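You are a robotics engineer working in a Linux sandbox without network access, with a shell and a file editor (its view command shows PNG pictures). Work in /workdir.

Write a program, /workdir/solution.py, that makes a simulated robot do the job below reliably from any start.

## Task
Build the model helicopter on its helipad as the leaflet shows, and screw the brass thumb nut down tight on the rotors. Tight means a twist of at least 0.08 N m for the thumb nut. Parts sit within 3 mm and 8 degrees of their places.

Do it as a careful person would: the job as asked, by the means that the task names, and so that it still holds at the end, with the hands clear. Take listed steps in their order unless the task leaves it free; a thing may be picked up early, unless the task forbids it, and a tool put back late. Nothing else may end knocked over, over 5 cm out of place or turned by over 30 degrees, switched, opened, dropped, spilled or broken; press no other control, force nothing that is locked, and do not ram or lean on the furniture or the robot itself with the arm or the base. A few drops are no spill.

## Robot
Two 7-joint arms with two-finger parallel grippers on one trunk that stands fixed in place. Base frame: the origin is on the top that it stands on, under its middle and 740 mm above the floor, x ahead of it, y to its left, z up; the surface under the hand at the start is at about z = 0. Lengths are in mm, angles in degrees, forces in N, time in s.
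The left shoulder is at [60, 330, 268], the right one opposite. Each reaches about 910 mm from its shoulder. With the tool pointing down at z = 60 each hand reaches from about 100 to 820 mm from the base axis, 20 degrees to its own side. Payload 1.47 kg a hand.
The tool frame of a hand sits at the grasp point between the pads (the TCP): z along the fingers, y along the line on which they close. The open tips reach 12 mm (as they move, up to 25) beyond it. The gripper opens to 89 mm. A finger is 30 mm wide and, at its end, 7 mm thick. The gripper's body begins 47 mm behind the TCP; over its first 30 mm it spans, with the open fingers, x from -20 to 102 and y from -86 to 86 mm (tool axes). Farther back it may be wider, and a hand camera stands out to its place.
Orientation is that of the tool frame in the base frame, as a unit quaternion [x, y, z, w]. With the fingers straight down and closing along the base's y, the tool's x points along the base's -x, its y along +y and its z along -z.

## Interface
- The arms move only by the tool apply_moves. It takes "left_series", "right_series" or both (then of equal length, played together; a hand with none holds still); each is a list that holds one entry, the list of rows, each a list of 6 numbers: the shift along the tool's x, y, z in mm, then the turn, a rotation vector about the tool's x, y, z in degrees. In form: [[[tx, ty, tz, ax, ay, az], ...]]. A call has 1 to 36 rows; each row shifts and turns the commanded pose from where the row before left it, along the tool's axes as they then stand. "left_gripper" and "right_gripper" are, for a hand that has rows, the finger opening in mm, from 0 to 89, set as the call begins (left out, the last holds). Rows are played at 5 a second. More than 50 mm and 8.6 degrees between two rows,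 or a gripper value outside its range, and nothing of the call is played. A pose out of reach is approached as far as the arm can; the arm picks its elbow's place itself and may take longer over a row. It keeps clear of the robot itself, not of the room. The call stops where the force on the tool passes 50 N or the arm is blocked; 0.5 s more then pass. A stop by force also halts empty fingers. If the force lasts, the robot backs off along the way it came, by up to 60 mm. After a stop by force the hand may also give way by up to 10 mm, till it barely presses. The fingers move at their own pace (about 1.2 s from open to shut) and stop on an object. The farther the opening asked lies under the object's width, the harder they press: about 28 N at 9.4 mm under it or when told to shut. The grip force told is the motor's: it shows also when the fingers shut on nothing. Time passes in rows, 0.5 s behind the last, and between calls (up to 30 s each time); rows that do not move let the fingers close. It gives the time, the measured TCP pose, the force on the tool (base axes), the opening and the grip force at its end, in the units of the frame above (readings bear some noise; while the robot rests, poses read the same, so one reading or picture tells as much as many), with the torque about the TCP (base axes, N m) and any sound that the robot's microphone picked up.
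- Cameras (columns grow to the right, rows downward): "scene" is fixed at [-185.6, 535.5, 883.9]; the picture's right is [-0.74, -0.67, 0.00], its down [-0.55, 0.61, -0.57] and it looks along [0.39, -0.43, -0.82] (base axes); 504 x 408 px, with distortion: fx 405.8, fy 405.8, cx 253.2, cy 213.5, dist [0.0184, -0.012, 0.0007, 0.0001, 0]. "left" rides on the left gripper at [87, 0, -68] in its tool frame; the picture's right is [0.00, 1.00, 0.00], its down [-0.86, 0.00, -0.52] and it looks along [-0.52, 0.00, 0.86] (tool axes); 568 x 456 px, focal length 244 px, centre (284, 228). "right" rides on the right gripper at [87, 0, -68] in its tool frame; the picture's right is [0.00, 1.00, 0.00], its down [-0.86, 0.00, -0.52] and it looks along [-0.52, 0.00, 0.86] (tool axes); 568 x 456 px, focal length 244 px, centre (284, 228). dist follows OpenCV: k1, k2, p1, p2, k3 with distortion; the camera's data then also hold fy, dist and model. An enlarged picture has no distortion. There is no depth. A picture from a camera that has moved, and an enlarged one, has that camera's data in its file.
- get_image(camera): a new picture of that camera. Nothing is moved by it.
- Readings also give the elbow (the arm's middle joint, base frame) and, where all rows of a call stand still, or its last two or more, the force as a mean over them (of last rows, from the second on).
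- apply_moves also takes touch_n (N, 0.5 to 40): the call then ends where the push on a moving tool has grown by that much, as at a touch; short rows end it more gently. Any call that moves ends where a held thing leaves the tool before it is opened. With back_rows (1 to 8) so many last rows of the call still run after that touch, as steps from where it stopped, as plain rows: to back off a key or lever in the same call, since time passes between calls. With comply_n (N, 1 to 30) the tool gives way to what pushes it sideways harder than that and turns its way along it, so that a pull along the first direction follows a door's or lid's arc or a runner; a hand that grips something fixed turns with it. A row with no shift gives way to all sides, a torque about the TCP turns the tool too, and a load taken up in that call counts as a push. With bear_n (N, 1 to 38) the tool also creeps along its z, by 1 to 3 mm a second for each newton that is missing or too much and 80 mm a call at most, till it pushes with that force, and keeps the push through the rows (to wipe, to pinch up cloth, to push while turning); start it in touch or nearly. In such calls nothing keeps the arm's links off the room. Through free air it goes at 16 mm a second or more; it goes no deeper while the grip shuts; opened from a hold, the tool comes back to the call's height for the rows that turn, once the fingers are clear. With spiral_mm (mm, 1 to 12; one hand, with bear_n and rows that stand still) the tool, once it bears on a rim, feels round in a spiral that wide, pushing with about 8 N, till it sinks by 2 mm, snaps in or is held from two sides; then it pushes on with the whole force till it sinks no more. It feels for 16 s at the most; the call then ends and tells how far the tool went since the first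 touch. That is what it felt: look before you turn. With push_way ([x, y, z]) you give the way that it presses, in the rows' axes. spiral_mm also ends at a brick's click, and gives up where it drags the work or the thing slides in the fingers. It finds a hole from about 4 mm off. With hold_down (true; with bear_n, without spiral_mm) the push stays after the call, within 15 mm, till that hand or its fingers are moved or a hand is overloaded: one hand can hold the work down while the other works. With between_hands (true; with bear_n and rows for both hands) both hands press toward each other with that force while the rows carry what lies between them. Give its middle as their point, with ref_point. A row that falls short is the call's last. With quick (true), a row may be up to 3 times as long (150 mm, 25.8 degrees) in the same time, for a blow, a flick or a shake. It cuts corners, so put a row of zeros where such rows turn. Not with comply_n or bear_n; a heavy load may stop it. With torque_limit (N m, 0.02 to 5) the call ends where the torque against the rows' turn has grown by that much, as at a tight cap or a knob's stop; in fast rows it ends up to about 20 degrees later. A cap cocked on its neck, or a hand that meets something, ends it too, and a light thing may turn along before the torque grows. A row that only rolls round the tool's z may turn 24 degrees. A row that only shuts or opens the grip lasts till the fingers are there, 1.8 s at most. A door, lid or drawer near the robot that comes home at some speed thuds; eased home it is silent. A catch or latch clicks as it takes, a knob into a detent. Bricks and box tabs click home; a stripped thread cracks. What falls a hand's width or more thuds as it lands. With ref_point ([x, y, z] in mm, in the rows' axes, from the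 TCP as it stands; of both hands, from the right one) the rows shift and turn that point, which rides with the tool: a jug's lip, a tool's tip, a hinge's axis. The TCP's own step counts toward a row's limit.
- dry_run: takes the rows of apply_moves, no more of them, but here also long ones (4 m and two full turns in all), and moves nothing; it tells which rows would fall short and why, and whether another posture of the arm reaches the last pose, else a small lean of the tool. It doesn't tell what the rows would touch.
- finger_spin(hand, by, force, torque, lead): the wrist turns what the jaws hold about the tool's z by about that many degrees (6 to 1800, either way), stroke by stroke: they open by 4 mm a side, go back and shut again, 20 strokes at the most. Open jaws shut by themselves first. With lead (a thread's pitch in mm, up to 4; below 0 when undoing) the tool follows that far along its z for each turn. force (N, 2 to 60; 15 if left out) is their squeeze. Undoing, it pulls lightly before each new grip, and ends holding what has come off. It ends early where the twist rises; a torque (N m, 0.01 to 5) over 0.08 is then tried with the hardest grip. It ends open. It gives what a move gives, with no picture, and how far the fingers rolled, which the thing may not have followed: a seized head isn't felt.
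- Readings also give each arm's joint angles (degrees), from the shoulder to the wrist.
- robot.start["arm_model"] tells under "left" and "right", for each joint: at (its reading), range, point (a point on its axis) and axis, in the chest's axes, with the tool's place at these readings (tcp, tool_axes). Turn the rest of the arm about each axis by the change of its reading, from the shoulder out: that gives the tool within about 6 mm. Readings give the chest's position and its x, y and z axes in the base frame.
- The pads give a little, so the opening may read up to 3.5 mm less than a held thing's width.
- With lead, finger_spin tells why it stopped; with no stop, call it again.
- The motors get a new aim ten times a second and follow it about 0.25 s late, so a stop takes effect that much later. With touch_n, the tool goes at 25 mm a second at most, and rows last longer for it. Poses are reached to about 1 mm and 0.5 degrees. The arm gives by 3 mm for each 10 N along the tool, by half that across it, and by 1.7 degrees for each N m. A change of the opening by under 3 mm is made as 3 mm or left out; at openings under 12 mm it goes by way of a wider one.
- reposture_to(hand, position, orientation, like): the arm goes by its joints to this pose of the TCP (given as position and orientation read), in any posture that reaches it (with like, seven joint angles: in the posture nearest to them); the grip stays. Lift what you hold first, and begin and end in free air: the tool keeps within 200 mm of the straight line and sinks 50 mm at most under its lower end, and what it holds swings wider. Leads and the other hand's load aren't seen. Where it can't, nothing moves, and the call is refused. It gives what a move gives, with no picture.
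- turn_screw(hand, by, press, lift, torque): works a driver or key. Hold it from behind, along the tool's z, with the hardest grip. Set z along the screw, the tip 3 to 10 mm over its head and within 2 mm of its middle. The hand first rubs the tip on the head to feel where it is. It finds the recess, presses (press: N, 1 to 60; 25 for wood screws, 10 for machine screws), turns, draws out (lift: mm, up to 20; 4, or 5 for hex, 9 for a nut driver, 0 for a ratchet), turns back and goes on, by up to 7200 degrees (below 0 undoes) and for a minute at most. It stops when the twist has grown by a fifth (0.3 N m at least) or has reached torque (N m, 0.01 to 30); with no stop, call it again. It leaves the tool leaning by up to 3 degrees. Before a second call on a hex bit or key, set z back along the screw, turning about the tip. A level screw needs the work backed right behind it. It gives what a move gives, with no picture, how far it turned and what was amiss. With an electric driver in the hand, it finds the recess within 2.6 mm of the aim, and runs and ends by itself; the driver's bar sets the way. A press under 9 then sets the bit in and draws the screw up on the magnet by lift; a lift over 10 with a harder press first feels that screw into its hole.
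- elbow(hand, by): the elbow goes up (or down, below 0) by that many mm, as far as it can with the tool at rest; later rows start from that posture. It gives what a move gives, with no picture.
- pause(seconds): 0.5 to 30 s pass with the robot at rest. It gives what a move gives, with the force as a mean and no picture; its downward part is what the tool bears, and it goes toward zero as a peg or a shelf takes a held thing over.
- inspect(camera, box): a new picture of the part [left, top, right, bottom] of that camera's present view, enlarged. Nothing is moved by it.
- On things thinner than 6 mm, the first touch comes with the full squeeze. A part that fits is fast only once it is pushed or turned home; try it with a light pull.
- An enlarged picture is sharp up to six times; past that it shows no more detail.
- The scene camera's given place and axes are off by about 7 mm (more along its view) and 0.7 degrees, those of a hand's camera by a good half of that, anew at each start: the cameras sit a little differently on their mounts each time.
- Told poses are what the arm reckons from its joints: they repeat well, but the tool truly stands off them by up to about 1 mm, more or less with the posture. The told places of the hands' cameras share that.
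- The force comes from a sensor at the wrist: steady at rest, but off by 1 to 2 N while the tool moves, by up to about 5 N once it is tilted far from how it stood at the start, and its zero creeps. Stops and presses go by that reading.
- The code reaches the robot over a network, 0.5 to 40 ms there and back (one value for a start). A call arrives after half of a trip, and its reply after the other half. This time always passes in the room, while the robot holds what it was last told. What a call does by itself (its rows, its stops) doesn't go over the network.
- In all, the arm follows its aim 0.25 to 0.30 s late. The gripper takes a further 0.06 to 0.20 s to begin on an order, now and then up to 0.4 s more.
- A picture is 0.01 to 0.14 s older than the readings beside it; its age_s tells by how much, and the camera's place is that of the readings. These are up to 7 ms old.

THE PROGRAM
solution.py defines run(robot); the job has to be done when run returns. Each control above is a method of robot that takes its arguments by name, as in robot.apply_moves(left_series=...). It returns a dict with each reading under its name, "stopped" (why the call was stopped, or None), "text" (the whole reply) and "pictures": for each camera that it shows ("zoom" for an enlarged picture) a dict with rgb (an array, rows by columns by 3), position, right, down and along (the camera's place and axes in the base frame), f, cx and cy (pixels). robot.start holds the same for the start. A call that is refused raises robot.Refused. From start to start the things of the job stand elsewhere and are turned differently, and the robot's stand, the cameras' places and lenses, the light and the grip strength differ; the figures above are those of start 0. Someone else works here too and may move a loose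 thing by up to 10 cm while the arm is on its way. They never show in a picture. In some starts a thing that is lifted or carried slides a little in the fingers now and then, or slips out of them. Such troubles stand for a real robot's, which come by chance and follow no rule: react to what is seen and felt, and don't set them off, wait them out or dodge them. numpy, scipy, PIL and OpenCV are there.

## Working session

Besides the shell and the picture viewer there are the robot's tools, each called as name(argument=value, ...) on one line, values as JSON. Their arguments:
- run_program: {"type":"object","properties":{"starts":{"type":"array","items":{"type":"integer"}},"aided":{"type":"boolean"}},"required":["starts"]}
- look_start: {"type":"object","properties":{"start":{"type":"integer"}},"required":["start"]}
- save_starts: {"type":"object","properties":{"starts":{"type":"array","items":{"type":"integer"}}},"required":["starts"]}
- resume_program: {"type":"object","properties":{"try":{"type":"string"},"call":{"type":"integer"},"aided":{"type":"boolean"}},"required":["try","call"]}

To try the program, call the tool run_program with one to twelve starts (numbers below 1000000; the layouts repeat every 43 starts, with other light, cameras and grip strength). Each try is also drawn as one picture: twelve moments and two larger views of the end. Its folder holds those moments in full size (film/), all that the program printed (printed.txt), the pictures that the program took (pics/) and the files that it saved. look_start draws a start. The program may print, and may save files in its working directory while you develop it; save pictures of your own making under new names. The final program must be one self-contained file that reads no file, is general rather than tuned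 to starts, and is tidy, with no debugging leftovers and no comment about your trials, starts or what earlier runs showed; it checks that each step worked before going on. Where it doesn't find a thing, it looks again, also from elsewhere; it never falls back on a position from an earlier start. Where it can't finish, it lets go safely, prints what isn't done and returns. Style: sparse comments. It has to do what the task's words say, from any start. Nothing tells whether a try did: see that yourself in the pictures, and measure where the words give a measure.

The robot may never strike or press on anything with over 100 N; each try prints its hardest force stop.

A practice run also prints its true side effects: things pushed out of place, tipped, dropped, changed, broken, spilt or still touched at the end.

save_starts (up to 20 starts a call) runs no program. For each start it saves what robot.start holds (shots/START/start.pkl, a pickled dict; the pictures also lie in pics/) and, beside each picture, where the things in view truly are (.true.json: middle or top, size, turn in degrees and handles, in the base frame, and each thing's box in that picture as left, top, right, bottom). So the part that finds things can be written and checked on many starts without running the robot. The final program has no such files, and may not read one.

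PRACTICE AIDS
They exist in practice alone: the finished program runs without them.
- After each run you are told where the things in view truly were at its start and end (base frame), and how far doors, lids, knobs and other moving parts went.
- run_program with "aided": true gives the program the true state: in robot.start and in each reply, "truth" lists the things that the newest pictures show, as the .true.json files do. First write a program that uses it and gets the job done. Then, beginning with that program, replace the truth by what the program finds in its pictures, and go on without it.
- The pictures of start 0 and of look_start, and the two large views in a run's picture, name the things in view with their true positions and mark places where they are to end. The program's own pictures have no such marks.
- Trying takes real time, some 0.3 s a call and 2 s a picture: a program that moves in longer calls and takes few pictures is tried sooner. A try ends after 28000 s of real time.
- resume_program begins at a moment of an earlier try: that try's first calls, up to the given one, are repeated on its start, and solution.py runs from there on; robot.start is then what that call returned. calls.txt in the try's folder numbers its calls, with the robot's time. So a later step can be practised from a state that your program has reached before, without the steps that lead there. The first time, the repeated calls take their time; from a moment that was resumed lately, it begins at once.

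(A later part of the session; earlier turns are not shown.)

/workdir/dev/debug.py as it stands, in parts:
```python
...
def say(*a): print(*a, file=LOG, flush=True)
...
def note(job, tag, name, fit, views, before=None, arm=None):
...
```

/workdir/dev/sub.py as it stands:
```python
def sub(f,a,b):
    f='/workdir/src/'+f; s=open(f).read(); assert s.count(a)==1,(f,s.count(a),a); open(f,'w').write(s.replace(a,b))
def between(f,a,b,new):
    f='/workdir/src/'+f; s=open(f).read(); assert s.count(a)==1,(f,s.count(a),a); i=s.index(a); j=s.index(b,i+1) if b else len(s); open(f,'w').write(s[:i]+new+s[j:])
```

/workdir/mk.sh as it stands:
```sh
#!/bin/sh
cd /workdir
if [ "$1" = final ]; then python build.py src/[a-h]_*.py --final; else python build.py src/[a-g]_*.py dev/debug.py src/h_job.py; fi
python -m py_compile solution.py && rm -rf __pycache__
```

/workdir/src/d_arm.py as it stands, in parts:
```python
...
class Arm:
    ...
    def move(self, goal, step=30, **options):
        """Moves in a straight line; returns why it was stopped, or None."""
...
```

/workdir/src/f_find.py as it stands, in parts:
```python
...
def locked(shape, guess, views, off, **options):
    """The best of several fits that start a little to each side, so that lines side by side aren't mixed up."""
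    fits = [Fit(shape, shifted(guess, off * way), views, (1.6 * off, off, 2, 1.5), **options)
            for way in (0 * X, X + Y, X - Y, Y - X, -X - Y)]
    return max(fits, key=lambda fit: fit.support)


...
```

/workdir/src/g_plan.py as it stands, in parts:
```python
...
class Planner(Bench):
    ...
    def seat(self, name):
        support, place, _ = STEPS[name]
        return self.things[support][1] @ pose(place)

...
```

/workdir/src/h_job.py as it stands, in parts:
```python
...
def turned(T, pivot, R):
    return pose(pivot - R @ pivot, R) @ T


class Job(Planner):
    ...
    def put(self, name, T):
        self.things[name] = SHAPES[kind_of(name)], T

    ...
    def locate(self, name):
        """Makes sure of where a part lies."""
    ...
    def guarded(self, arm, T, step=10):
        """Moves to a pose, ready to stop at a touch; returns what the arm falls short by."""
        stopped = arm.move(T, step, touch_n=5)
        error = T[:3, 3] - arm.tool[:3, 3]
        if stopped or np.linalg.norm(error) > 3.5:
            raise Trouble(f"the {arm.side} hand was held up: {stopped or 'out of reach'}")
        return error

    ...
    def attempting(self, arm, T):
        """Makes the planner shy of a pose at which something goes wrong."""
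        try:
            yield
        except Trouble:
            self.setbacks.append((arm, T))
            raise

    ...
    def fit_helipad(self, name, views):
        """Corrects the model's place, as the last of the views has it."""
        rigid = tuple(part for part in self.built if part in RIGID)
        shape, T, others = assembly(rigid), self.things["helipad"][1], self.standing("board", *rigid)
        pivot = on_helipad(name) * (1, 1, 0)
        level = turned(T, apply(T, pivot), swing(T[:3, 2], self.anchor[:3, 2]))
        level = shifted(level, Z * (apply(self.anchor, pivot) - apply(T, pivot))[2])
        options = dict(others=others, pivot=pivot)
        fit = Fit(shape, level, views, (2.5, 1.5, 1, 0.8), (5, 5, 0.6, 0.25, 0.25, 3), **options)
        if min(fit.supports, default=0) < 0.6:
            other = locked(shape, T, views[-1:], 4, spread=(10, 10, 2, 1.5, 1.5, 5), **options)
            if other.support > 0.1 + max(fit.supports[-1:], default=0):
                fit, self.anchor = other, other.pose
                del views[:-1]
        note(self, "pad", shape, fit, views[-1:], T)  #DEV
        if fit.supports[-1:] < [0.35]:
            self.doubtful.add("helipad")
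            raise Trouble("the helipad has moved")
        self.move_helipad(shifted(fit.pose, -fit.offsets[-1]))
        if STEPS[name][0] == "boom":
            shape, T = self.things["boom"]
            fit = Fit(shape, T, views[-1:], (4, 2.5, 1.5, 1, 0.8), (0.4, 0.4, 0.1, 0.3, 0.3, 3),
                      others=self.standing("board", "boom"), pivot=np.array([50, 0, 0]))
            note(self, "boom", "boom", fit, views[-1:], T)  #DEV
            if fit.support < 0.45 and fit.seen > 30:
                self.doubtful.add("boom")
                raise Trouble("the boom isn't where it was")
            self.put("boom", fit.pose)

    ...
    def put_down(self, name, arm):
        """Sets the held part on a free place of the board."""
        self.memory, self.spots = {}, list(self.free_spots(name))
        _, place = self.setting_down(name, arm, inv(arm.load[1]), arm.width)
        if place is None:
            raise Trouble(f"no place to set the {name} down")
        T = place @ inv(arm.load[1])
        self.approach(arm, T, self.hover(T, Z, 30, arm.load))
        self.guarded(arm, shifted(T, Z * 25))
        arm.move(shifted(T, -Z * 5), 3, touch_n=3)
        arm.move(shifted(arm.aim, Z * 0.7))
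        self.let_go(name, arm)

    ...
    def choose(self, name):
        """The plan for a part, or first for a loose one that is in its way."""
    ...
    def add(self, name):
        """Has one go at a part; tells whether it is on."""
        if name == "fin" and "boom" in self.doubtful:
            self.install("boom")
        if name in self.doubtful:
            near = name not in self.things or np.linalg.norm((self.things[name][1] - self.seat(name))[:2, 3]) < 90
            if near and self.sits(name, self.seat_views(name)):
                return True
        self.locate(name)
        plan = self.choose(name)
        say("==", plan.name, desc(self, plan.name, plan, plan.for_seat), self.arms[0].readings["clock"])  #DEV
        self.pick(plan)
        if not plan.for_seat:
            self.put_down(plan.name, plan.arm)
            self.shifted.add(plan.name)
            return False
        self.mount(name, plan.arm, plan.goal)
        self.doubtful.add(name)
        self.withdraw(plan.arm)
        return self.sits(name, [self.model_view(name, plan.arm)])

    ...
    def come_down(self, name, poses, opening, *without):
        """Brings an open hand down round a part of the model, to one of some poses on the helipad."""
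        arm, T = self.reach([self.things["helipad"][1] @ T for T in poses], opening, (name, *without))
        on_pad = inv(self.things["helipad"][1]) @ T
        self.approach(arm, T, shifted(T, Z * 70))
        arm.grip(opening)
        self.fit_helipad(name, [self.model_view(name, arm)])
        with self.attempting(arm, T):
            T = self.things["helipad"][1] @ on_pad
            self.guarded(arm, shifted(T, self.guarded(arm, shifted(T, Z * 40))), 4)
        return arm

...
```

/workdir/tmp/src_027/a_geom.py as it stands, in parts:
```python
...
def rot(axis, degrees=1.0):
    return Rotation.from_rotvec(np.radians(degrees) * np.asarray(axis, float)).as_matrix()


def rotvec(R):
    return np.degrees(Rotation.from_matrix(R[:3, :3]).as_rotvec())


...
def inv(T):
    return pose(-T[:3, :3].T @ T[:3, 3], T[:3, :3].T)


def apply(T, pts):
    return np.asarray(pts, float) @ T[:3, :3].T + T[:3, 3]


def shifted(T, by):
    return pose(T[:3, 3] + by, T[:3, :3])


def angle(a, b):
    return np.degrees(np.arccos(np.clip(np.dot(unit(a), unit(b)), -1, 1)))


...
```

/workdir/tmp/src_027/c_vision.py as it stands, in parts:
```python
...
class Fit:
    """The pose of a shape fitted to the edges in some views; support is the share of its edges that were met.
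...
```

```bash
cd /workdir && cat src/a_geom.py; cat src/c_vision.py; cat tmp/tilt.py
```

```text
import collections
import contextlib
import functools
import itertools

import cv2
import numpy as np
from scipy.sparse.csgraph import dijkstra
from scipy.spatial import ConvexHull
from scipy.spatial.transform import Rotation

X, Y, Z = np.eye(3)


def unit(v):
    return v / np.maximum(np.linalg.norm(v, axis=-1, keepdims=True), 1e-12)


def rot(axis, degrees=1.0):
    return Rotation.from_rotvec(np.radians(degrees) * np.asarray(axis, float)).as_matrix()


def rotvec(R):
    return np.degrees(Rotation.from_matrix(R[:3, :3]).as_rotvec())


def pose(p=(0, 0, 0), R=np.eye(3)):
    T = np.eye(4)
    T[:3, :3], T[:3, 3] = R, p
    return T


def inv(T):
    return pose(-T[:3, :3].T @ T[:3, 3], T[:3, :3].T)


def apply(T, pts):
    return np.asarray(pts, float) @ T[:3, :3].T + T[:3, 3]


def shifted(T, by):
    return pose(T[:3, 3] + by, T[:3, :3])


def angle(a, b):
    return np.degrees(np.arccos(np.clip(np.dot(unit(a), unit(b)), -1, 1)))


def swing(a, b):
    """The smallest rotation that takes direction a to direction b."""
    axis = np.cross(a, b)
    if np.linalg.norm(axis) < 1e-9:
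        axis = np.cross(a, X if abs(a[0]) < 0.9 else Y)
    return rot(unit(axis), angle(a, b))


class Solid:
    """A convex body lofted between two rings of points."""

    def __init__(self, a, b, colour):
        a, b = np.array(a, float), np.array(b, float)
        n = len(a)
        self.points, self.colour = np.vstack([a, b]), colour
        self.faces = [a, b] + [np.array([a[i], a[(i + 1) % n], b[(i + 1) % n], b[i]]) for i in range(n)]
        middles = np.array([f.mean(0) for f in self.faces])
        normals = unit(np.array([np.cross(f - m, np.roll(f, -1, 0) - m).sum(0) for f, m in zip(self.faces, middles)]))
        normals *= np.sign(np.sum(normals * (middles - self.points.mean(0)), 1))[:, None]
        self.normals, self.offsets = normals, np.sum(normals * middles, 1)
        self.edges = []
        for i in range(n):
            j, side = (i + 1) % n, normals[2 + i]
            self.edges += [(a[i], a[j], normals[0], side, 0), (b[i], b[j], normals[1], side, 0),
                           (a[j], b[j], side, normals[2 + j], 0)]


def level(outline, z):
    return [(x, y, z) for x, y in outline]


def prism(outline, z0, z1, colour, top=None):
    return Solid(level(outline, z0), level(outline if top is None else top, z1), colour)


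def mirrored(half):
    return list(half) + [(x, -y) for x, y in half[::-1]]


def circle(x, y, r, n=24, phase=0):
    return [(x + r * np.cos(a), y + r * np.sin(a)) for a in (np.arange(n) + phase) * 2 * np.pi / n]


def rect(x0, x1, y0, y1):
    return [(x0, y0), (x1, y0), (x1, y1), (x0, y1)]


def chamfered(x0, x1, y, cx, cy):
    return mirrored([(x0, cy - y), (x0 + cx, -y), (x1 - cx, -y), (x1, cy - y)])


def marking(ring, normal, bright):
    """Edges of a painted shape or hole; bright is +1 if its inside is the lighter side, -1 if the darker."""
    ring, normal = np.array(ring, float), np.array(normal, float)
    if np.cross(ring - ring.mean(0), np.roll(ring, -1, 0) - ring.mean(0)).sum(0) @ normal < 0:
        ring = ring[::-1]
    return [(p, q, normal, normal, bright) for p, q in zip(ring, np.roll(ring, -1, 0))]


class Shape:
    """Convex solids with points sampled along their edges."""

    def __init__(self, solids, markings=(), step=1.5):
        self.solids, self.markings = solids, markings
        self.points = np.vstack([s.points for s in solids])
        self.normals = np.vstack([s.normals for s in solids])
        self.offsets = np.concatenate([s.offsets for s in solids])
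        self.first = np.cumsum([0] + [len(s.offsets) for s in solids[:-1]])
        self.low, self.high = self.points.min(0), self.points.max(0)
        self.middle, self.radius = (self.low + self.high) / 2, np.linalg.norm(self.high - self.low) / 2
        edges = [e for s in solids for e in s.edges] + list(markings)
        p, q, n1, n2, bright = (np.array(c) for c in zip(*edges))
        count = np.maximum(1, np.round(np.linalg.norm(q - p, axis=1) / step)).astype(int)
        k = np.repeat(np.arange(len(p)), count)
        t = np.concatenate([(np.arange(c) + 0.5) / c for c in count])
        at = p[k] + (q - p)[k] * t[:, None]
        painted = k >= len(edges) - len(markings)
        beside = unit(np.cross(unit(n1 + n2)[k], (q - p)[k]))
        buried = (self.distance(at + 0.12 * unit(n1 + n2)[k] + 0.2 * beside) < 0) & \
                 (self.distance(at + 0.12 * unit(n1 + n2)[k] - 0.2 * beside) < 0)
        flush = np.zeros(len(k), bool)
        for n in (n1[k], n2[k]):
            onward = unit(np.cross(n, (q - p)[k]))
            flat = [(self.distance(at + s * onward - 0.1 * n) < 0) & (self.distance(at + s * onward + 0.1 * n) > 0)
                    for s in (0.5, -0.5)]
            flush |= flat[0] & flat[1]
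        keep = painted | ~(buried | flush)
        k, self.at = k[keep], at[keep]
        self.tangent, self.n1, self.n2, self.bright = unit(q - p)[k], n1[k], n2[k], bright[k]
        self.d1, self.d2 = np.sum(self.at * self.n1, 1), np.sum(self.at * self.n2, 1)
        self.sharp = painted[keep] | (np.sum(self.n1 * self.n2, 1) < 0.9)
        self.probes = np.vstack([self.points, self.at[np.unique(np.round(self.at / 3), axis=0, return_index=True)[1]]])

    def skin(self):
        """Points spread over the surface, with their normals and colours."""
        triangles = [(f[0], f[i], f[i + 1], n, s.colour) for s in self.solids
                     for f, n in zip(s.faces, s.normals) for i in range(1, len(f) - 1)]
        a, b, c, normals, colours = (np.array(column) for column in zip(*triangles))
        area = np.cumsum(np.linalg.norm(np.cross(b - a, c - a), axis=1))
        k = np.searchsorted(area, (np.arange(240) + 0.5) / 240 * area[-1])
        w = np.random.default_rng(0).dirichlet((1, 1, 1), len(k))
        pts = a[k] * w[:, :1] + b[k] * w[:, 1:2] + c[k] * w[:, 2:] + 0.5 * normals[k]
        free = self.distance(pts) > 0
        return pts[free], normals[k][free], colours[k][free]

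    def distance(self, pts):
        """A lower bound of each point's distance from the shape; negative inside."""
        return np.maximum.reduceat(pts @ self.normals.T - self.offsets, self.first, axis=1).min(1)

    def least_distance(self, pts, enough):
        near = pts[np.maximum(self.low - pts, pts - self.high).max(1) < enough]
        return min(enough, self.distance(near).min()) if len(near) else enough

    def hides(self, pts, eye, grow=-0.15):
        """Whether the shape lies between each point and the eye."""
        gap = self.offsets + grow - pts @ self.normals.T
        rate = (eye - pts) @ self.normals.T
        t = gap / np.where(np.abs(rate) < 1e-9, 1e-9, rate)
        enter = np.maximum.reduceat(np.where(rate <= -1e-9, t, 0), self.first, axis=1)
        leave = np.minimum.reduceat(np.where(rate > -1e-9, t, 1), self.first, axis=1)
        return (np.maximum(enter, 0) < np.minimum(leave, 1)).any(1)

    def seen_edges(self, eye, most=2000):
        """Indices of the edge points in sight from the eye, and which of them lie on an outline."""
        f1, f2 = self.n1 @ eye > self.d1, self.n2 @ eye > self.d2
        k = np.flatnonzero((f1 != f2) | (f1 & self.sharp))
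        k = k[::len(k) // most + 1]
        k = k[~self.hides(self.at[k], eye)]
        return k, (f1 != f2)[k]


def joined(placed):
    """One shape made of (shape, offset) pairs."""
    return Shape([Solid(*np.split(s.points + at, 2), s.colour) for shape, at in placed for s in shape.solids],
                 [(p + at, q + at, *rest) for shape, at in placed for p, q, *rest in shape.markings], 2)


def gap(shape, T, others, enough=30):
    """The least distance from a shape at a pose to other (shape, pose) pairs, as far as it is under enough."""
    for other, P in others:
        if np.linalg.norm(apply(P, other.middle) - apply(T, shape.middle)) < shape.radius + other.radius + enough:
            between = inv(P) @ T
            enough = other.least_distance(apply(between, shape.probes), enough)
            enough = shape.least_distance(apply(inv(between), other.probes), enough)
    return enough
from b_models import *

CAMERA = pose([87, 0, -68], rot(Y, -31.2) @ rot(Z, 90))
FOCAL, PICTURE = 244.3, np.array([568, 456])


class View:
    """A picture with its camera; blockers are (shape, pose) pairs of the robot that stand in it."""

    def __init__(self, picture, mount=np.eye(4), blockers=()):
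        axes = np.c_[picture["right"], picture["down"], picture["along"]]
        self.told = pose(picture["position"], Rotation.from_matrix(axes).as_matrix())
        self.camera, self.blockers = self.told @ mount, list(blockers)
        self.f, self.centre = picture["f"], np.array([picture["cx"], picture["cy"]]) - 0.5
        self.rgb = picture["rgb"]
        self.size = np.array(self.rgb.shape[1::-1])
        self.image = cv2.GaussianBlur(self.rgb.astype(np.float32), (0, 0), 0.9)

    @property
    def eye(self):
        return self.camera[:3, 3]

    def project(self, pts):
        q = apply(inv(self.camera), pts)
        return q[..., :2] / np.maximum(q[..., 2:], 1) * self.f + self.centre

    def rays(self, pixels):
        q = (np.asarray(pixels, float) - self.centre) / self.f
        return np.concatenate([q, np.ones_like(q[..., :1])], -1) @ self.camera[:3, :3].T

    def on_level(self, pixels, z):
        rays = self.rays(pixels)
        return self.eye + rays * ((z - self.eye[2]) / np.minimum(rays[..., 2:], -1e-3))

    def mm_per_pixel(self, pts):
        return np.maximum((pts - self.eye) @ self.camera[:3, 2], 1) / self.f

    def clear(self, pts, others=()):
        """Whether each point lies in the picture with nothing in front of it."""
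        u = self.project(pts)
        ok = np.all((u > 4) & (u < self.size - 5), 1)
        for shape, T in self.blockers + list(others):
            k = np.flatnonzero(ok)
            eye, local = apply(inv(T), self.eye), apply(inv(T), pts[k])
            near = np.linalg.norm(np.cross(unit(local - eye), shape.middle - eye), axis=1) < shape.radius + 1
            if near.any() and shape.distance(eye[None])[0] > 1:
                ok[k[near]] = ~shape.hides(local[near], eye, 0.3)
        return ok


def sample(image, pixels):
    pixels = pixels.astype(np.float32)
    return cv2.remap(image, pixels[..., 0], pixels[..., 1], cv2.INTER_LINEAR, borderMode=cv2.BORDER_REPLICATE)


class Edges:
    """The model edges that a view should show, each with the nearest strong edge found across it."""

    def __init__(self, view, shape, T, reach, others=()):
        k, outline = shape.seen_edges(apply(inv(T), view.eye))
        ok = view.clear(apply(T, shape.at[k]), others)
        k, self.outline = k[ok], outline[ok] | (shape.bright[k[ok]] != 0)
        self.view, self.local, self.count = view, shape.at[k], len(k)
        if not len(k):
            return
        pts = apply(T, self.local)
        u = view.project(pts)
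        ahead = view.project(apply(T, self.local + 0.1 * shape.tangent[k])) - u
        along = unit(ahead)
        self.normal, self.scale = np.c_[along[:, 1], -along[:, 0]], view.mm_per_pixel(pts)
        self.length = np.minimum(np.linalg.norm(ahead, axis=1) * self.scale / 0.1, 1)
        span = float(np.clip(reach / np.median(self.scale), 2, 45))
        step = max(0.5, span / 24)
        s = np.arange(-np.ceil(span / step) - 2, np.ceil(span / step) + 3) * step
        line = u[:, None] + self.normal[:, None] * s[:, None]
        profile = sum(sample(view.image, line + a * along[:, None]) for a in (-1.5, 0, 1.5)) / 3
        change = (profile[:, 2:] - profile[:, :-2]) / max(1, step)
        strength = np.linalg.norm(change, axis=2) / (profile.mean((1, 2))[:, None] + 20)
        strength[shape.bright[k][:, None] * change[..., :2].sum(2) < 0] = 0
        left, mid, right = strength[:, :-2], strength[:, 1:-1], strength[:, 2:]
        merit = np.where((mid > left) & (mid >= right) & (mid > 0.03), np.minimum(mid, 0.3) ** 0.7, 0)
        merit *= np.exp(-1.5 * (s[2:-2] / span) ** 2)
        best = np.arange(len(k)), merit.argmax(1)
        bend = np.minimum(left[best] - 2 * mid[best] + right[best], -1e-6)
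        offset = s[2:-2][best[1]] + step * np.clip(0.5 * (left[best] - right[best]) / bend, -0.5, 0.5)
        self.found = u + self.normal * offset[:, None]
        self.weight = np.minimum(mid[best] / 0.1, 1) * (merit[best] > 0) * self.length

    def errors(self, T, offset=np.zeros(3)):
        """Distances in mm across the edges, and their gradients with respect to the points."""
        pts = apply(T, self.local) - offset
        view = self.view
        u = view.project(pts)
        slope = np.c_[self.normal, -np.sum(self.normal * (u - view.centre), 1) / view.f] @ view.camera[:3, :3].T
        return np.sum((u - self.found) * self.normal, 1) * self.scale, slope, pts


class Fit:
    """The pose of a shape fitted to the edges in some views; support is the share of its edges that were met.

    spread gives how far the guess may be off (shift, then turn, along the given axes), play how far each camera may.
    With calibrate, the common error of the cameras' mount is fitted as well. Given matches are kept throughout.
    """

    def __init__(self, shape, guess, views, reaches, spread=(20,) * 6, axes=np.eye(3), others=(), play=0.4,
                 pivot=None, calibrate=False, matches=None):
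        self.pose, self.mount, self.support, self.seen = guess, np.eye(4), 0.0, 0
        offsets, drift, pivot = np.zeros((len(views), 3)), np.zeros(6), shape.middle if pivot is None else pivot
        self.offsets, self.supports = offsets, []
        stiffness = 1 / np.r_[spread, np.repeat((4, 0.5) if calibrate else (1e-4, 1e-4), 3),
                              np.full(offsets.size, play if len(views) > 1 else 1e-4)] ** 2
        for reach in reaches:
            T, middle = self.pose, apply(self.pose, pivot)
            self.edges = matches or [Edges(v, shape, shifted(T, -d), reach, others) for v, d in zip(views, offsets)]
            rows = [self.equations(e, i, middle, axes, offsets) for i, e in enumerate(self.edges) if e.count]
            if not rows:
                return
            J, error, weight, scale = (np.concatenate(c) for c in zip(*rows))
            gone = np.r_[(middle - apply(guess, pivot)) @ axes, rotvec(T[:3, :3] @ guess[:3, :3].T) @ axes,
                         drift, offsets.ravel()]
            x = np.zeros(len(gone))
            for narrowing in (1, 0.6, 0.4, 0.25, 0.18):
                w = weight / (1 + ((error + J @ x) / np.maximum(reach * narrowing, 0.6 * scale)) ** 2) ** 2
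                x = np.linalg.solve(J.T @ (J * w[:, None]) + np.diag(stiffness), -J.T @ (error * w) - stiffness * gone)
            R = rot(axes @ x[3:6])
            self.pose = pose(middle + axes @ x[:3] - R @ middle, R) @ T
            offsets += x[12:].reshape(-1, 3)
            if calibrate:
                drift += x[6:12]
                self.mount = self.mount @ pose(x[6:9], rot(x[9:12]))
                for view in views:
                    view.camera = view.camera @ pose(x[6:9], rot(x[9:12]))
        met = expected = 0
        for e, d in zip(self.edges, offsets):
            if e.count:
                share = np.where(e.outline, 1, 0.4)
                hit = np.sum(share * e.weight * np.exp(-(e.errors(self.pose, d)[0] / (0.3 + e.scale)) ** 2))
                met, expected = met + hit, expected + np.sum(share * e.length)
                self.supports.append(hit / np.sum(share * e.length))
        self.support, self.seen = met / expected, expected

    def equations(self, edges, index, middle, axes, offsets):
        error, slope, pts = edges.errors(self.pose, offsets[index])
        R, degree = edges.view.camera[:3, :3], np.radians(1)
        J = np.zeros((edges.count, 12 + offsets.size))
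        J[:, :6] = np.c_[slope @ axes, degree * np.cross(pts - middle, slope) @ axes]
        J[:, 6:12] = -np.c_[slope @ R, degree * np.cross(pts - edges.view.eye, slope) @ R]
        J[:, 12 + 3 * index:15 + 3 * index] = -slope
        weight = edges.weight * min(1, 80 / edges.count) / (0.12 ** 2 + (0.5 * edges.scale) ** 2)
        return J, error, weight, edges.scale
import sys; sys.path.insert(0,'/workdir/dev')
from notes import *
def go(run,ns=None):
  for n in ns or find(run,' pad '):
    j,d,v=load(run,n); P=d['pose']
    name=next((k for k in STEPS if k not in j.built),'nut')
    rigid=tuple(p for p in j.built if p in RIGID); shape=assembly(rigid); others=j.standing('board',*rigid); pivot=on_helipad(name)*(1,1,0)
    top=on_helipad(name)+Z*STEPS[name][2]
    t=time.time()
    a=Fit(shape,P,v,(2.5,1.5,1,.8),(5,5,.6,.25,.25,3),others=others,pivot=pivot)
    fits=[Fit(shape,turned(P,apply(P,pivot),rot(w,2)),v,(5,3,2,1.5,1,.8),(5,5,3,3,3,3),others=others,pivot=pivot) for w in (0*X,X,-X,Y,-Y)]
    b=max(fits,key=lambda f:f.support)
    print(run[-7:],n,name[:6],f"n{a.seen:.0f} {a.support:.2f} gain {b.support-a.support:.3f} top {np.round(apply(b.pose,top)-apply(a.pose,top),1)} tilt {np.round(rotvec(b.pose@inv(a.pose)),1)}",np.round([f.support for f in fits],2),'t%.1f'%(time.time()-t),flush=True)
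if __name__=='__main__':
    for r in sys.argv[1:]: go(r)
```

```bash
cd /workdir && timeout 500 python tmp/tilt.py 038_start24 2>&1 | cut -c1-170 | head -70
```

```text
start24 5 gear n790 0.89 gain -0.012 top [-0.   0.  -0.1] tilt [-0.2  0.   0. ] [0.87 0.87 0.87 0.87 0.88] t0.2
start24 7 gear n660 0.91 gain 0.003 top [-0.  -0.  -0.2] tilt [-0.2  0.1  0. ] [0.91 0.91 0.91 0.91 0.91] t0.2
start24 8 gear n1094 0.90 gain -0.002 top [ 0.   0.  -0.1] tilt [-0.1  0.   0. ] [0.9 0.9 0.9 0.9 0.9] t0.3
start24 14 cabin n416 0.89 gain 0.001 top [-0. -0. -0.] tilt [ 0. -0. -0.] [0.89 0.89 0.89 0.89 0.89] t0.2
start24 16 cabin n351 0.88 gain 0.000 top [0. 0. 0.] tilt [-0.  0.  0.] [0.88 0.88 0.88 0.88 0.88] t0.2
start24 17 cabin n394 0.93 gain 0.020 top [0.4 0.3 0. ] tilt [-0.4  0.7 -0. ] [0.95 0.95 0.95 0.95 0.95] t0.2
start24 23 boom n274 0.76 gain 0.165 top [1.1 0.8 0.2] tilt [-0.5  1.2  0. ] [0.93 0.65 0.93 0.93 0.49] t0.2
start24 25 boom n215 0.76 gain 0.123 top [1.5 0.6 0.6] tilt [-0.1  1.6 -0.1] [0.75 0.68 0.7  0.88 0.68] t0.2
start24 27 boom n216 0.76 gain 0.129 top [1.5 0.9 0.3] tilt [-0.5  1.4 -0. ] [0.76 0.69 0.71 0.89 0.64] t0.2
start24 28 boom n242 0.89 gain 0.000 top [ 0. -0. -0.] tilt [ 0.  0. -0.] [0.89 0.58 0.81 0.78 0.71] t0.2
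start24 35 canopy n426 0.81 gain -0.021 top [-0.1 -0.  -0. ] tilt [ 0.1 -0.1  0. ] [0.79 0.79 0.79 0.79 0.79] t0.3
start24 37 canopy n292 0.79 gain 0.002 top [0.1 0.1 0. ] tilt [-0.1  0.1  0. ] [0.79 0.79 0.79 0.79 0.78] t0.3
start24 38 canopy n450 0.79 gain 0.054 top [ 0.8  0.4 -0.1] tilt [-0.4  0.9  0. ] [0.84 0.84 0.85 0.84 0.84] t0.3
start24 44 cowl n518 0.69 gain 0.131 top [ 3.4  1.7 -0.1] tilt [-0.7  1.5 -0.1] [0.82 0.82 0.82 0.82 0.71] t0.3
start24 46 cowl n443 0.72 gain 0.117 top [3.5 1.8 0. ] tilt [-0.7  1.5 -0. ] [0.83 0.83 0.84 0.84 0.71] t0.3
start24 48 cowl n454 0.79 gain 0.050 top [1.1 0.5 0. ] tilt [-0.3  0.5 -0.1] [0.84 0.84 0.84 0.84 0.84] t0.3
start24 49 cowl n529 0.68 gain 0.142 top [ 3.3  1.8 -0.2] tilt [-0.8  1.4 -0.2] [0.82 0.66 0.82 0.82 0.67] t0.3
start24 55 fin n222 0.90 gain 0.038 top [1.4 0.2 0.3] tilt [-0.3  1.   0.1] [0.94 0.94 0.94 0.94 0.94] t0.3
start24 58 fin n219 0.93 gain 0.004 top [0.6 0.  0.1] tilt [-0.1  0.4  0. ] [0.93 0.93 0.93 0.93 0.93] t0.3
start24 61 fin n220 0.93 gain 0.007 top [0.3 0.  0.1] tilt [-0.   0.2  0. ] [0.94 0.94 0.94 0.94 0.94] t0.3
start24 63 fin n221 0.92 gain 0.011 top [1.  0.1 0.1] tilt [-0.1  0.7  0.1] [0.93 0.93 0.93 0.93 0.93] t0.3
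start24 71 rotor n434 0.74 gain 0.134 top [ 3.4  1.2 -0.1] tilt [-0.5  1.5 -0. ] [0.87 0.8  0.87 0.87 0.8 ] t0.3
start24 73 rotor n465 0.86 gain 0.012 top [ 0.4 -0.  -0.2] tilt [-0.   0.2 -0.1] [0.87 0.87 0.87 0.87 0.87] t0.3
start24 75 rotor n452 0.86 gain 0.006 top [ 0.3 -0.1 -0.1] tilt [ 0.   0.1 -0. ] [0.86 0.86 0.86 0.87 0.87] t0.3
start24 76 rotor n538 0.67 gain 0.176 top [ 4.2  2.2 -0.2] tilt [-0.9  1.8 -0. ] [0.84 0.65 0.84 0.84 0.64] t0.3
start24 78 rotor n545 0.80 gain 0.012 top [ 0.7  0.5 -0.8] tilt [-0.2  0.3  0. ] [0.81 0.81 0.81 0.81 0.81] t0.3
start24 84 spacer n745 0.77 gain 0.099 top [2.4 0.8 0.6] tilt [-0.4  1.1 -0.1] [0.87 0.78 0.87 0.87 0.75] t0.3
start24 86 spacer n705 0.80 gain 0.067 top [1.8 0.9 0.5] tilt [-0.4  0.8 -0.1] [0.86 0.75 0.86 0.86 0.75] t0.3
start24 88 spacer n715 0.79 gain 0.070 top [1.7 1.  0.5] tilt [-0.5  0.7 -0.1] [0.86 0.78 0.86 0.85 0.75] t0.3
start24 94 spacer n762 0.68 gain 0.119 top [ 3.9  0.6 -0.6] tilt [-0.3  1.7 -0. ] [0.8  0.72 0.8  0.8  0.67] t0.4
start24 96 spacer n689 0.72 gain 0.060 top [ 2.4 -0.4 -0.9] tilt [ 0.2  1.1 -0. ] [0.78 0.7  0.78 0.78 0.65] t0.3
start24 98 spacer n695 0.74 gain 0.056 top [ 1.8 -0.1 -0.3] tilt [ 0.1  0.9 -0.1] [0.79 0.71 0.79 0.79 0.66] t0.3
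start24 108 spacer n554 0.72 gain 0.125 top [3.3 1.8 0.5] tilt [-0.6  1.6 -0. ] [0.84 0.73 0.84 0.85 0.64] t0.3
start24 110 spacer n546 0.67 gain 0.127 top [ 3.1  2.  -0.1] tilt [-0.8  1.4 -0.2] [0.8  0.68 0.8  0.8  0.64] t0.3
start24 112 spacer n552 0.67 gain 0.150 top [ 3.   1.9 -0.1] tilt [-0.8  1.4 -0.2] [0.81 0.69 0.82 0.82 0.65] t0.3
start24 118 spacer n646 0.69 gain 0.136 top [4.4 2.7 0.3] tilt [-1.1  1.8 -0.1] [0.7  0.7  0.82 0.82 0.7 ] t0.3
start24 120 spacer n606 0.72 gain 0.100 top [2.9 1.9 0.3] tilt [-0.8  1.2 -0.1] [0.82 0.71 0.82 0.82 0.71] t0.3
start24 122 spacer n593 0.71 gain 0.099 top [4.1 2.8 0.4] tilt [-1.2  1.7 -0.1] [0.71 0.71 0.8  0.81 0.7 ] t0.3
start24 128 spacer n811 0.70 gain 0.077 top [ 3.2  1.7 -1.1] tilt [-0.7  1.5 -0.1] [0.78 0.69 0.77 0.77 0.68] t0.4
start24 130 spacer n683 0.68 gain 0.086 top [ 3.3  1.5 -0.3] tilt [-0.6  1.5 -0.1] [0.76 0.66 0.77 0.77 0.67] t0.4
start24 132 spacer n687 0.69 gain 0.079 top [ 2.8  1.3 -0.1] tilt [-0.6  1.3 -0.1] [0.75 0.66 0.75 0.77 0.76] t0.4
start24 138 spacer n695 0.64 gain 0.163 top [ 3.7  2.  -0.6] tilt [-0.7  1.6 -0.1] [0.8  0.66 0.8  0.81 0.66] t0.4
start24 140 spacer n631 0.63 gain 0.169 top [3.5 2.4 0.1] tilt [-0.9  1.5 -0.1] [0.8  0.64 0.8  0.8  0.64] t0.4
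start24 142 spacer n627 0.64 gain 0.152 top [3.3 2.3 0.2] tilt [-0.8  1.5 -0.2] [0.79 0.63 0.79 0.79 0.63] t0.3
start24 150 spacer n816 0.69 gain 0.112 top [ 3.   1.  -1.1] tilt [-0.5  1.3 -0. ] [0.8  0.81 0.8  0.8  0.78] t0.4
start24 152 spacer n642 0.66 gain 0.137 top [ 3.1  1.1 -0.3] tilt [-0.5  1.4  0. ] [0.79 0.63 0.79 0.79 0.67] t0.4
start24 154 spacer n639 0.68 gain 0.115 top [ 2.6  0.8 -0.3] tilt [-0.4  1.2 -0. ] [0.79 0.79 0.79 0.79 0.67] t0.3
start24 155 spacer n712 0.69 gain 0.128 top [ 2.6  0.8 -1. ] tilt [-0.4  1.1 -0.1] [0.82 0.82 0.82 0.82 0.64] t0.4
start24 157 spacer n219 0.83 gain 0.000 top [-0.  0. -0.] tilt [-0. -0. -0.] [0.83 0.83 0.83 0.64 0.54] t0.3
start24 164 second n498 0.83 gain 0.002 top [ 0.1 -0.1  0. ] tilt [ 0.  0. -0.] [0.83 0.83 0.83 0.83 0.83] t0.3
start24 166 second n479 0.83 gain 0.003 top [ 0.1 -0.1  0. ] tilt [ 0.  0. -0.] [0.83 0.83 0.83 0.83 0.83] t0.3
start24 167 second n576 0.83 gain -0.000 top [ 0.  -0.   0.1] tilt [ 0.  0. -0.] [0.83 0.83 0.83 0.83 0.83] t0.3
start24 173 nut n701 0.79 gain 0.004 top [-0.  -0.1 -0.1] tilt [ 0. -0. -0.] [0.79 0.79 0.73 0.76 0.79] t0.4
start24 175 nut n566 0.77 gain 0.013 top [-0.5 -0.6 -0.8] tilt [ 0.4 -0.2  0.1] [0.78 0.78 0.74 0.75 0.77] t0.4
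start24 176 nut n708 0.78 gain 0.008 top [-0.2 -0.3 -0.3] tilt [ 0.2 -0.1 -0. ] [0.78 0.78 0.75 0.75 0.79] t0.4
start24 178 nut n595 0.66 gain 0.008 top [-1.3 -0.1 -2. ] tilt [ 0.1 -0.6 -0.3] [0.66 0.66 0.66 0.59 0.66] t0.4
start24 180 nut n591 0.65 gain 0.013 top [-1.3 -0.1 -2. ] tilt [ 0.1 -0.5 -0.3] [0.66 0.65 0.66 0.59 0.66] t0.4
start24 182 nut n565 0.83 gain 0.001 top [ 0.2 -0.1 -0.1] tilt [0.1 0.1 0. ] [0.83 0.83 0.83 0.83 0.78] t0.4
start24 183 nut n489 0.82 gain 0.003 top [ 0.1 -0.3 -0.2] tilt [ 0.1  0.  -0. ] [0.83 0.83 0.83 0.83 0.83] t0.4
start24 185 nut n491 0.82 gain 0.003 top [ 0.1 -0.3 -0.2] tilt [ 0.1  0.  -0. ] [0.83 0.83 0.83 0.83 0.83] t0.4
start24 187 nut n491 0.83 gain 0.002 top [ 0.1 -0.2 -0.1] tilt [ 0.1  0.  -0. ] [0.83 0.83 0.83 0.83 0.83] t0.4
start24 189 canopy n286 0.79 gain 0.004 top [ 0.1 -0.  -0.1] tilt [-0.   0.1 -0. ] [0.79 0.8  0.8  0.79 0.79] t0.3
start24 191 fin n106 0.84 gain -0.004 top [-0.1 -0.1 -0.3] tilt [ 0.  0. -0.] [0.83 0.83 0.83 0.83 0.83] t0.3
start24 194 nut n317 0.84 gain 0.007 top [-1.1 -0.8  0.1] tilt [ 0.4 -0.5  0.1] [0.84 0.84 0.84 0.84 0.84] t0.3
start24 196 fin n55 0.92 gain 0.016 top [2.3 0.  3.5] tilt [-1.   2.4  0.4] [0.93 0.93 0.94 0.94 0.93] t0.3
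```

```bash
cd /workdir && cat > tmp/e1.py <<'EOF'
import sys; sys.path.insert(0,'dev')
from sub import *
between('h_job.py','        if min(fit.supports, default=0) < 0.6:\n            other = locked','        note(self, "pad"',
'''        # It may have rocked on the board's edge, or have been pushed.
        moved = [Fit(shape, turned(fit.pose, apply(fit.pose, pivot), rot(way, 2)), views[-1:], (5, 3, 2, 1.5, 1, 0.8),
                     (5, 5, 3, 3, 3, 3), **options) for way in (0 * X, X, -X, Y, -Y)]
        if min(fit.supports, default=0) < 0.6:
            moved.append(locked(shape, T, views[-1:], 4, spread=(10, 10, 2, 1.5, 1.5, 5), **options))
        other = max(moved, key=lambda other: other.support)
        if other.seen and other.support > max(fit.supports[-1:], default=0) + max(0.03, 12 / other.seen):
            say("rocked %.2f" % (other.support - max(fit.supports[-1:], default=0)), rotvec(other.pose @ inv(fit.pose)).round(1))  #DEV
            fit, self.anchor = other, other.pose
            del views[:-1]
''')
sub('h_job.py','''        self.locate(name)
        plan = self.choose(name)
''','''        self.locate(name)
        off = inv(self.seat(name)) @ self.things[name][1]
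        if name == "nut" and np.linalg.norm(off[:3, 3]) < 12 and angle(off[:3, 2], Z) < 15:  # the thread has it already
            self.put(name, self.seat(name))
            return True
        plan = self.choose(name)
''')
sub('h_job.py','''        self.guarded(arm, shifted(T, Z * 25))
        arm.move(shifted(T, -Z * 5), 3, touch_n=3)
''','''        with self.attempting(arm, T):
            self.guarded(arm, shifted(T, Z * 25))
        arm.move(shifted(T, -Z * 5), 3, touch_n=3)
''')
EOF
python tmp/e1.py && ./mk.sh && cat dev/resume.txt 2>/dev/null; ls dev; cat src/d_arm.py
```

```text
/workdir/runs/033_start12/cp_cowl.pklarms.py
asides.py
data.py
debug.py
fake.py
gfit.py
mn.py
notes.py
off.py
panos.py
res.py
resume.txt
sub.py
sum.sh
tries.py
viz.py
x0.py
x1.py
from c_vision import *

DOWN = np.diag([-1.0, 1.0, -1.0])


class Trouble(Exception):
    """A step did not work."""


class NoWay(Trouble):
    """An arm cannot get to where it should."""


class Arm:
    """One arm: its kinematics, its latest readings, its camera and its moves."""

    def __init__(self, robot, side, readings):
        self.robot, self.side, self.readings = robot, side, readings
        model = robot.start["arm_model"][side]
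        chest = pose(readings["chest position"], np.array(readings["chest axes"]).T)
        self.zero, self.range = np.array(model["at"]), np.array(model["range"])
        self.pivots, self.axes = apply(chest, model["point"]), unit(np.array(model["axis"]) @ chest[:3, :3].T)
        self.tip = chest @ pose(model["tcp"], Rotation.from_matrix(np.array(model["tool_axes"]).T).as_matrix())
        self.base, self.sign = self.pivots[0], self.axes[0, 2]
        self.aim, self.mount, self.load, self.span = self.tool, np.eye(4), None, 0
        self.rest, self.still = np.array([25.0, -22, 0, 55, 0, 95, 0]), False

    def read(self, name):
        return np.array(self.readings[f"{self.side}_{name}"], float)

    @property
    def tool(self):
        return pose(self.read("position"), Rotation.from_quat(self.read("orientation")).as_matrix())

    @property
    def joints(self):
        return self.read("joint angles")

    @property
    def width(self):
        return float(self.read("gripper_width"))

    @property
    def holding(self):
        return self.load is not None and self.width > self.span - min(4, self.span / 2)

    def forward(self, q):
        """The tool pose and each joint's pivot and axis."""
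        turns = Rotation.from_rotvec(self.axes * np.radians(q - self.zero)[:, None]).as_matrix()
        R, t, pivots, axes = np.eye(3), np.zeros(3), [], []
        for turn, p, a in zip(turns, self.pivots, self.axes):
            pivots.append(R @ p + t)
            axes.append(R @ a)
            R = R @ turn
            t = pivots[-1] - R @ p
        return pose(t, R) @ self.tip, np.array(pivots), np.array(axes)

    def balls(self, q):
        """Rows of x, y, z, radius that cover the arm: 9 up to the elbow, 9 to the wrist, the rest for the hand."""
        T, (shoulder, _, upper, elbow, _, wrist, _), axes = self.forward(q)
        fore = axes[4] * np.sign(axes[4] @ (wrist - elbow))
        out = [(shoulder - Z * h, r) for h, r in ((255, 64), (180, 48), (100, 48))]
        out += [(shoulder + (upper - shoulder) * t + axes[1] * self.sign * o, r) for t, o, r in
                ((0, -20, 54), (0, 85, 52), (0.25, 88, 50), (0.47, 80, 50), (0.5, 10, 52), (0.75, 0, 52))]
        out += [(elbow - axes[3] * self.sign * o, 48) for o in (0, 70)]
        out += [(wrist - fore * d - axes[j] * self.sign * o, r) for d, j, o, r in
                ((312, 3, 65, 48), (242, 3, 20, 48), (172, 3, 0, 45), (112, 5, 20, 45), (57, 5, 60, 38),
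                 (0, 5, 65, 40), (0, 5, 0, 42))]
        out += [(apply(T, p), r) for p, r in (((0, 0, -255), 42), ((0, 0, -205), 42), ((0, 0, -155), 42),
                                              ((0, 0, -105), 45), ((0, 42, -60), 32), ((0, -42, -60), 32),
                                              ((0, 0, -5), 35), ((85, 0, -82), 26), ((60, 0, -125), 20))]
        return np.array([(*p, r) for p, r in out])

    def solve(self, T, seed, held=None):
        """Joint angles near the seed for a tool pose, one joint being held as it is, or None."""
        q, free = np.array(seed, float), [j for j in range(7) if j != held]
        for _ in range(20):
            now, pivots, axes = self.forward(q)
            error = np.r_[(T[:3, 3] - now[:3, 3]) / 300, np.radians(rotvec(T[:3, :3] @ now[:3, :3].T))]
            if np.abs(error).max() < 1e-3:
                q = (q + 180) % 360 - 180
                within = np.all((q > self.range[:, 0] + 8) & (q < self.range[:, 1] - 8)) and 30 < q[3] < 169
                return q if within else None
            J = np.c_[np.cross(axes, now[:3, 3] - pivots) / 300, axes].T[:, free]
            step = np.degrees(J.T @ np.linalg.solve(J @ J.T + 3e-4 * np.eye(6), error))
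            q[free] += step * min(1, 30 / np.abs(step[:-1]).max())
        return None

    def postures(self, T):
        """Elbow-up postures for a tool pose; those with the wrist flipped, which reach nearer, come last."""
        wrist = T[:3, 3] - 247 * T[:3, 2] - self.base
        bearing = self.sign * np.degrees(np.arctan2(wrist[1], wrist[0]))
        seeds = [(2, [0, -15, 0, 125, 0, 70]), (2, [-35, -15, 35, 125, 20, 70]), (2, [35, -15, -35, 125, -20, 70]),
                 (4, [-50, -15, 50, 140, -158, -40]), (4, [50, -15, -50, 140, 158, -40])]
        for held, seed in seeds if np.linalg.norm(wrist) < 720 else ():
            seed = np.r_[seed, 0] + np.eye(7)[0] * bearing
            twist = self.forward(seed)[0][:3, :3].T @ T[:3, :3]
            roll = np.degrees(np.arctan2(twist[1, 0] - twist[0, 1], twist[0, 0] + twist[1, 1]))
            seed[6] = roll * np.sign(self.axes[6] @ self.tip[:3, 2])
            q = self.solve(T, seed, held)
            if q is not None and abs(q[2]) > 90:
                q[:3] = (q[0] % 360 - 180, -q[1], q[2] % 360 - 180)
            if q is not None and abs(q[0]) < 150 and self.forward(q)[1][3, 2] > 300:
                yield q

    def call(self, name, **arguments):
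        try:
            reply = getattr(self.robot, name)(**arguments)
        except self.robot.Refused as refusal:
            raise NoWay(f"the {self.side} arm refuses: {refusal}") from refusal
        self.readings.update(reply)
        self.still = name == "pause"
        return reply

    def settle(self):
        if not self.still:
            self.call("pause", seconds=0.5)

    def rows(self, goal, step):
        start = self.aim
        shift, turn = goal[:3, 3] - start[:3, 3], rotvec(start[:3, :3].T @ goal[:3, :3])
        n = int(max(1, np.ceil(np.linalg.norm(shift) / step), np.ceil(np.linalg.norm(turn) / min(8, step))))
        return [np.r_[(start[:3, :3] @ rot(turn, i / n)).T @ shift / n, turn / n].tolist() for i in range(n)]

    def play(self, rows, opening=None, **options):
        if opening is not None:
            options[f"{self.side}_gripper"] = float(np.clip(opening, 0, 89))
        return self.call("apply_moves", **{f"{self.side}_series": [rows]}, **options)

    def move(self, goal, step=30, **options):
        """Moves in a straight line; returns why it was stopped, or None."""
        rows = self.rows(goal, step)
        for i in range(0, len(rows), 36):
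            stopped = self.play(rows[i:i + 36], **options)["stopped"]
            if stopped:
                self.aim = self.tool
                return stopped
        self.aim = goal
        return None

    def feel(self, way):
        """Bears lightly along a way and circles till what it holds slides on."""
        self.play([[0.0] * 6] * 3, bear_n=6, spiral_mm=2, push_way=(way @ self.tool[:3, :3]).tolist())
        self.aim = self.tool

    def falls_short(self, goals):
        """Whether the robot would refuse to go through these poses."""
        steps = [inv(a) @ b for a, b in zip([self.aim] + goals, goals)]
        reply = self.robot.dry_run(**{f"{self.side}_series": [[np.r_[T[:3, 3], rotvec(T)].tolist() for T in steps]]})
        if "would fall short" in reply["text"]: say("dry", reply["text"][:600])  #DEV
        return "would fall short" in reply["text"]

    def grip(self, opening):
        self.play([[0.0] * 6], opening)

    def release(self, by):
        self.load = None
        self.grip(self.width + by)

    def swing(self, q, goal=None):
        """Turns the joints evenly to q, in shorter stretches where the robot refuses a long one."""
        start, done = self.joints, 0
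        span = np.abs(q - start)[:6].max()
        step = 1 / np.ceil(span / 50 + 1e-6)
        while done < 0.999:
            share = min(1, done + step)
            like = start + (q - start) * share
            T = goal if share > 0.999 and goal is not None else self.forward(like)[0]
            try:
                reply = self.call("reposture_to", hand=self.side, position=T[:3, 3].tolist(), like=like.tolist(),
                                  orientation=Rotation.from_matrix(T[:3, :3]).as_quat().tolist())
            except NoWay:
                step /= 2
                if step * span < 4:
                    raise
                continue
            self.aim, done = self.tool if reply["stopped"] else T, share
            if reply["stopped"]:
                raise Trouble(f"the {self.side} arm was stopped: {reply['stopped']}")

    def picture(self, centre, half_width):
        """An enlarged picture round a pixel."""
        half = PICTURE / PICTURE[0] * np.clip(half_width, PICTURE[0] / 12, PICTURE[0] / 2)
        centre = np.clip(centre, half, PICTURE - half)
        box = np.round(np.r_[centre - half, centre + half]).astype(int).tolist()
        self.settle()
        return self.robot.inspect(camera=self.side, box=box)["pictures"]["zoom"]

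    def view(self, picture):
        """The camera is placed by the tool's reading, so that both agree in every posture."""
        axes = np.c_[picture["right"], picture["down"], picture["along"]]
        picture = dict(picture, position=self.tool[:3, 3] + axes @ CAMERA[:3, :3].T @ CAMERA[:3, 3])
        return View(picture, self.mount, [(hand_shape(round(self.width), "camera"), self.tool)])

    def look(self, pts, border=15):
        """An enlarged view of some points."""
        q = apply(inv(self.tool @ CAMERA @ self.mount), pts)
        q = q[q[:, 2] > 20]
        if not len(q):
            raise Trouble("nothing to see from here")
        u = np.clip(q[:, :2] / q[:, 2:] * FOCAL + PICTURE / 2, 0, PICTURE)
        half = (u.max(0) - u.min(0)) / 2 + border * FOCAL / q[:, 2].mean()
        return self.view(self.picture((u.max(0) + u.min(0)) / 2, np.max(half * PICTURE[0] / PICTURE)))

    def panorama(self):
        """The part of the camera's field that the hand leaves free, enlarged tile by tile."""
        scale, size = 3, (3 * 568, 3 * 296)
        whole = dict(f=FOCAL * scale, cx=284 * scale, cy=228 * scale, rgb=np.zeros((*size[::-1], 3), np.uint8))
        for centre in itertools.product((95, 284, 473), (76, 222)):
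            tile = self.picture(centre, 97)
            k = whole["f"] / tile["f"]
            M = np.array([[k, 0, whole["cx"] - 0.5 - k * (tile["cx"] - 0.5)],
                          [0, k, whole["cy"] - 0.5 - k * (tile["cy"] - 0.5)]])
            cv2.warpAffine(tile["rgb"], M, size, whole["rgb"], borderMode=cv2.BORDER_TRANSPARENT)
        return self.view({**tile, **whole})
```

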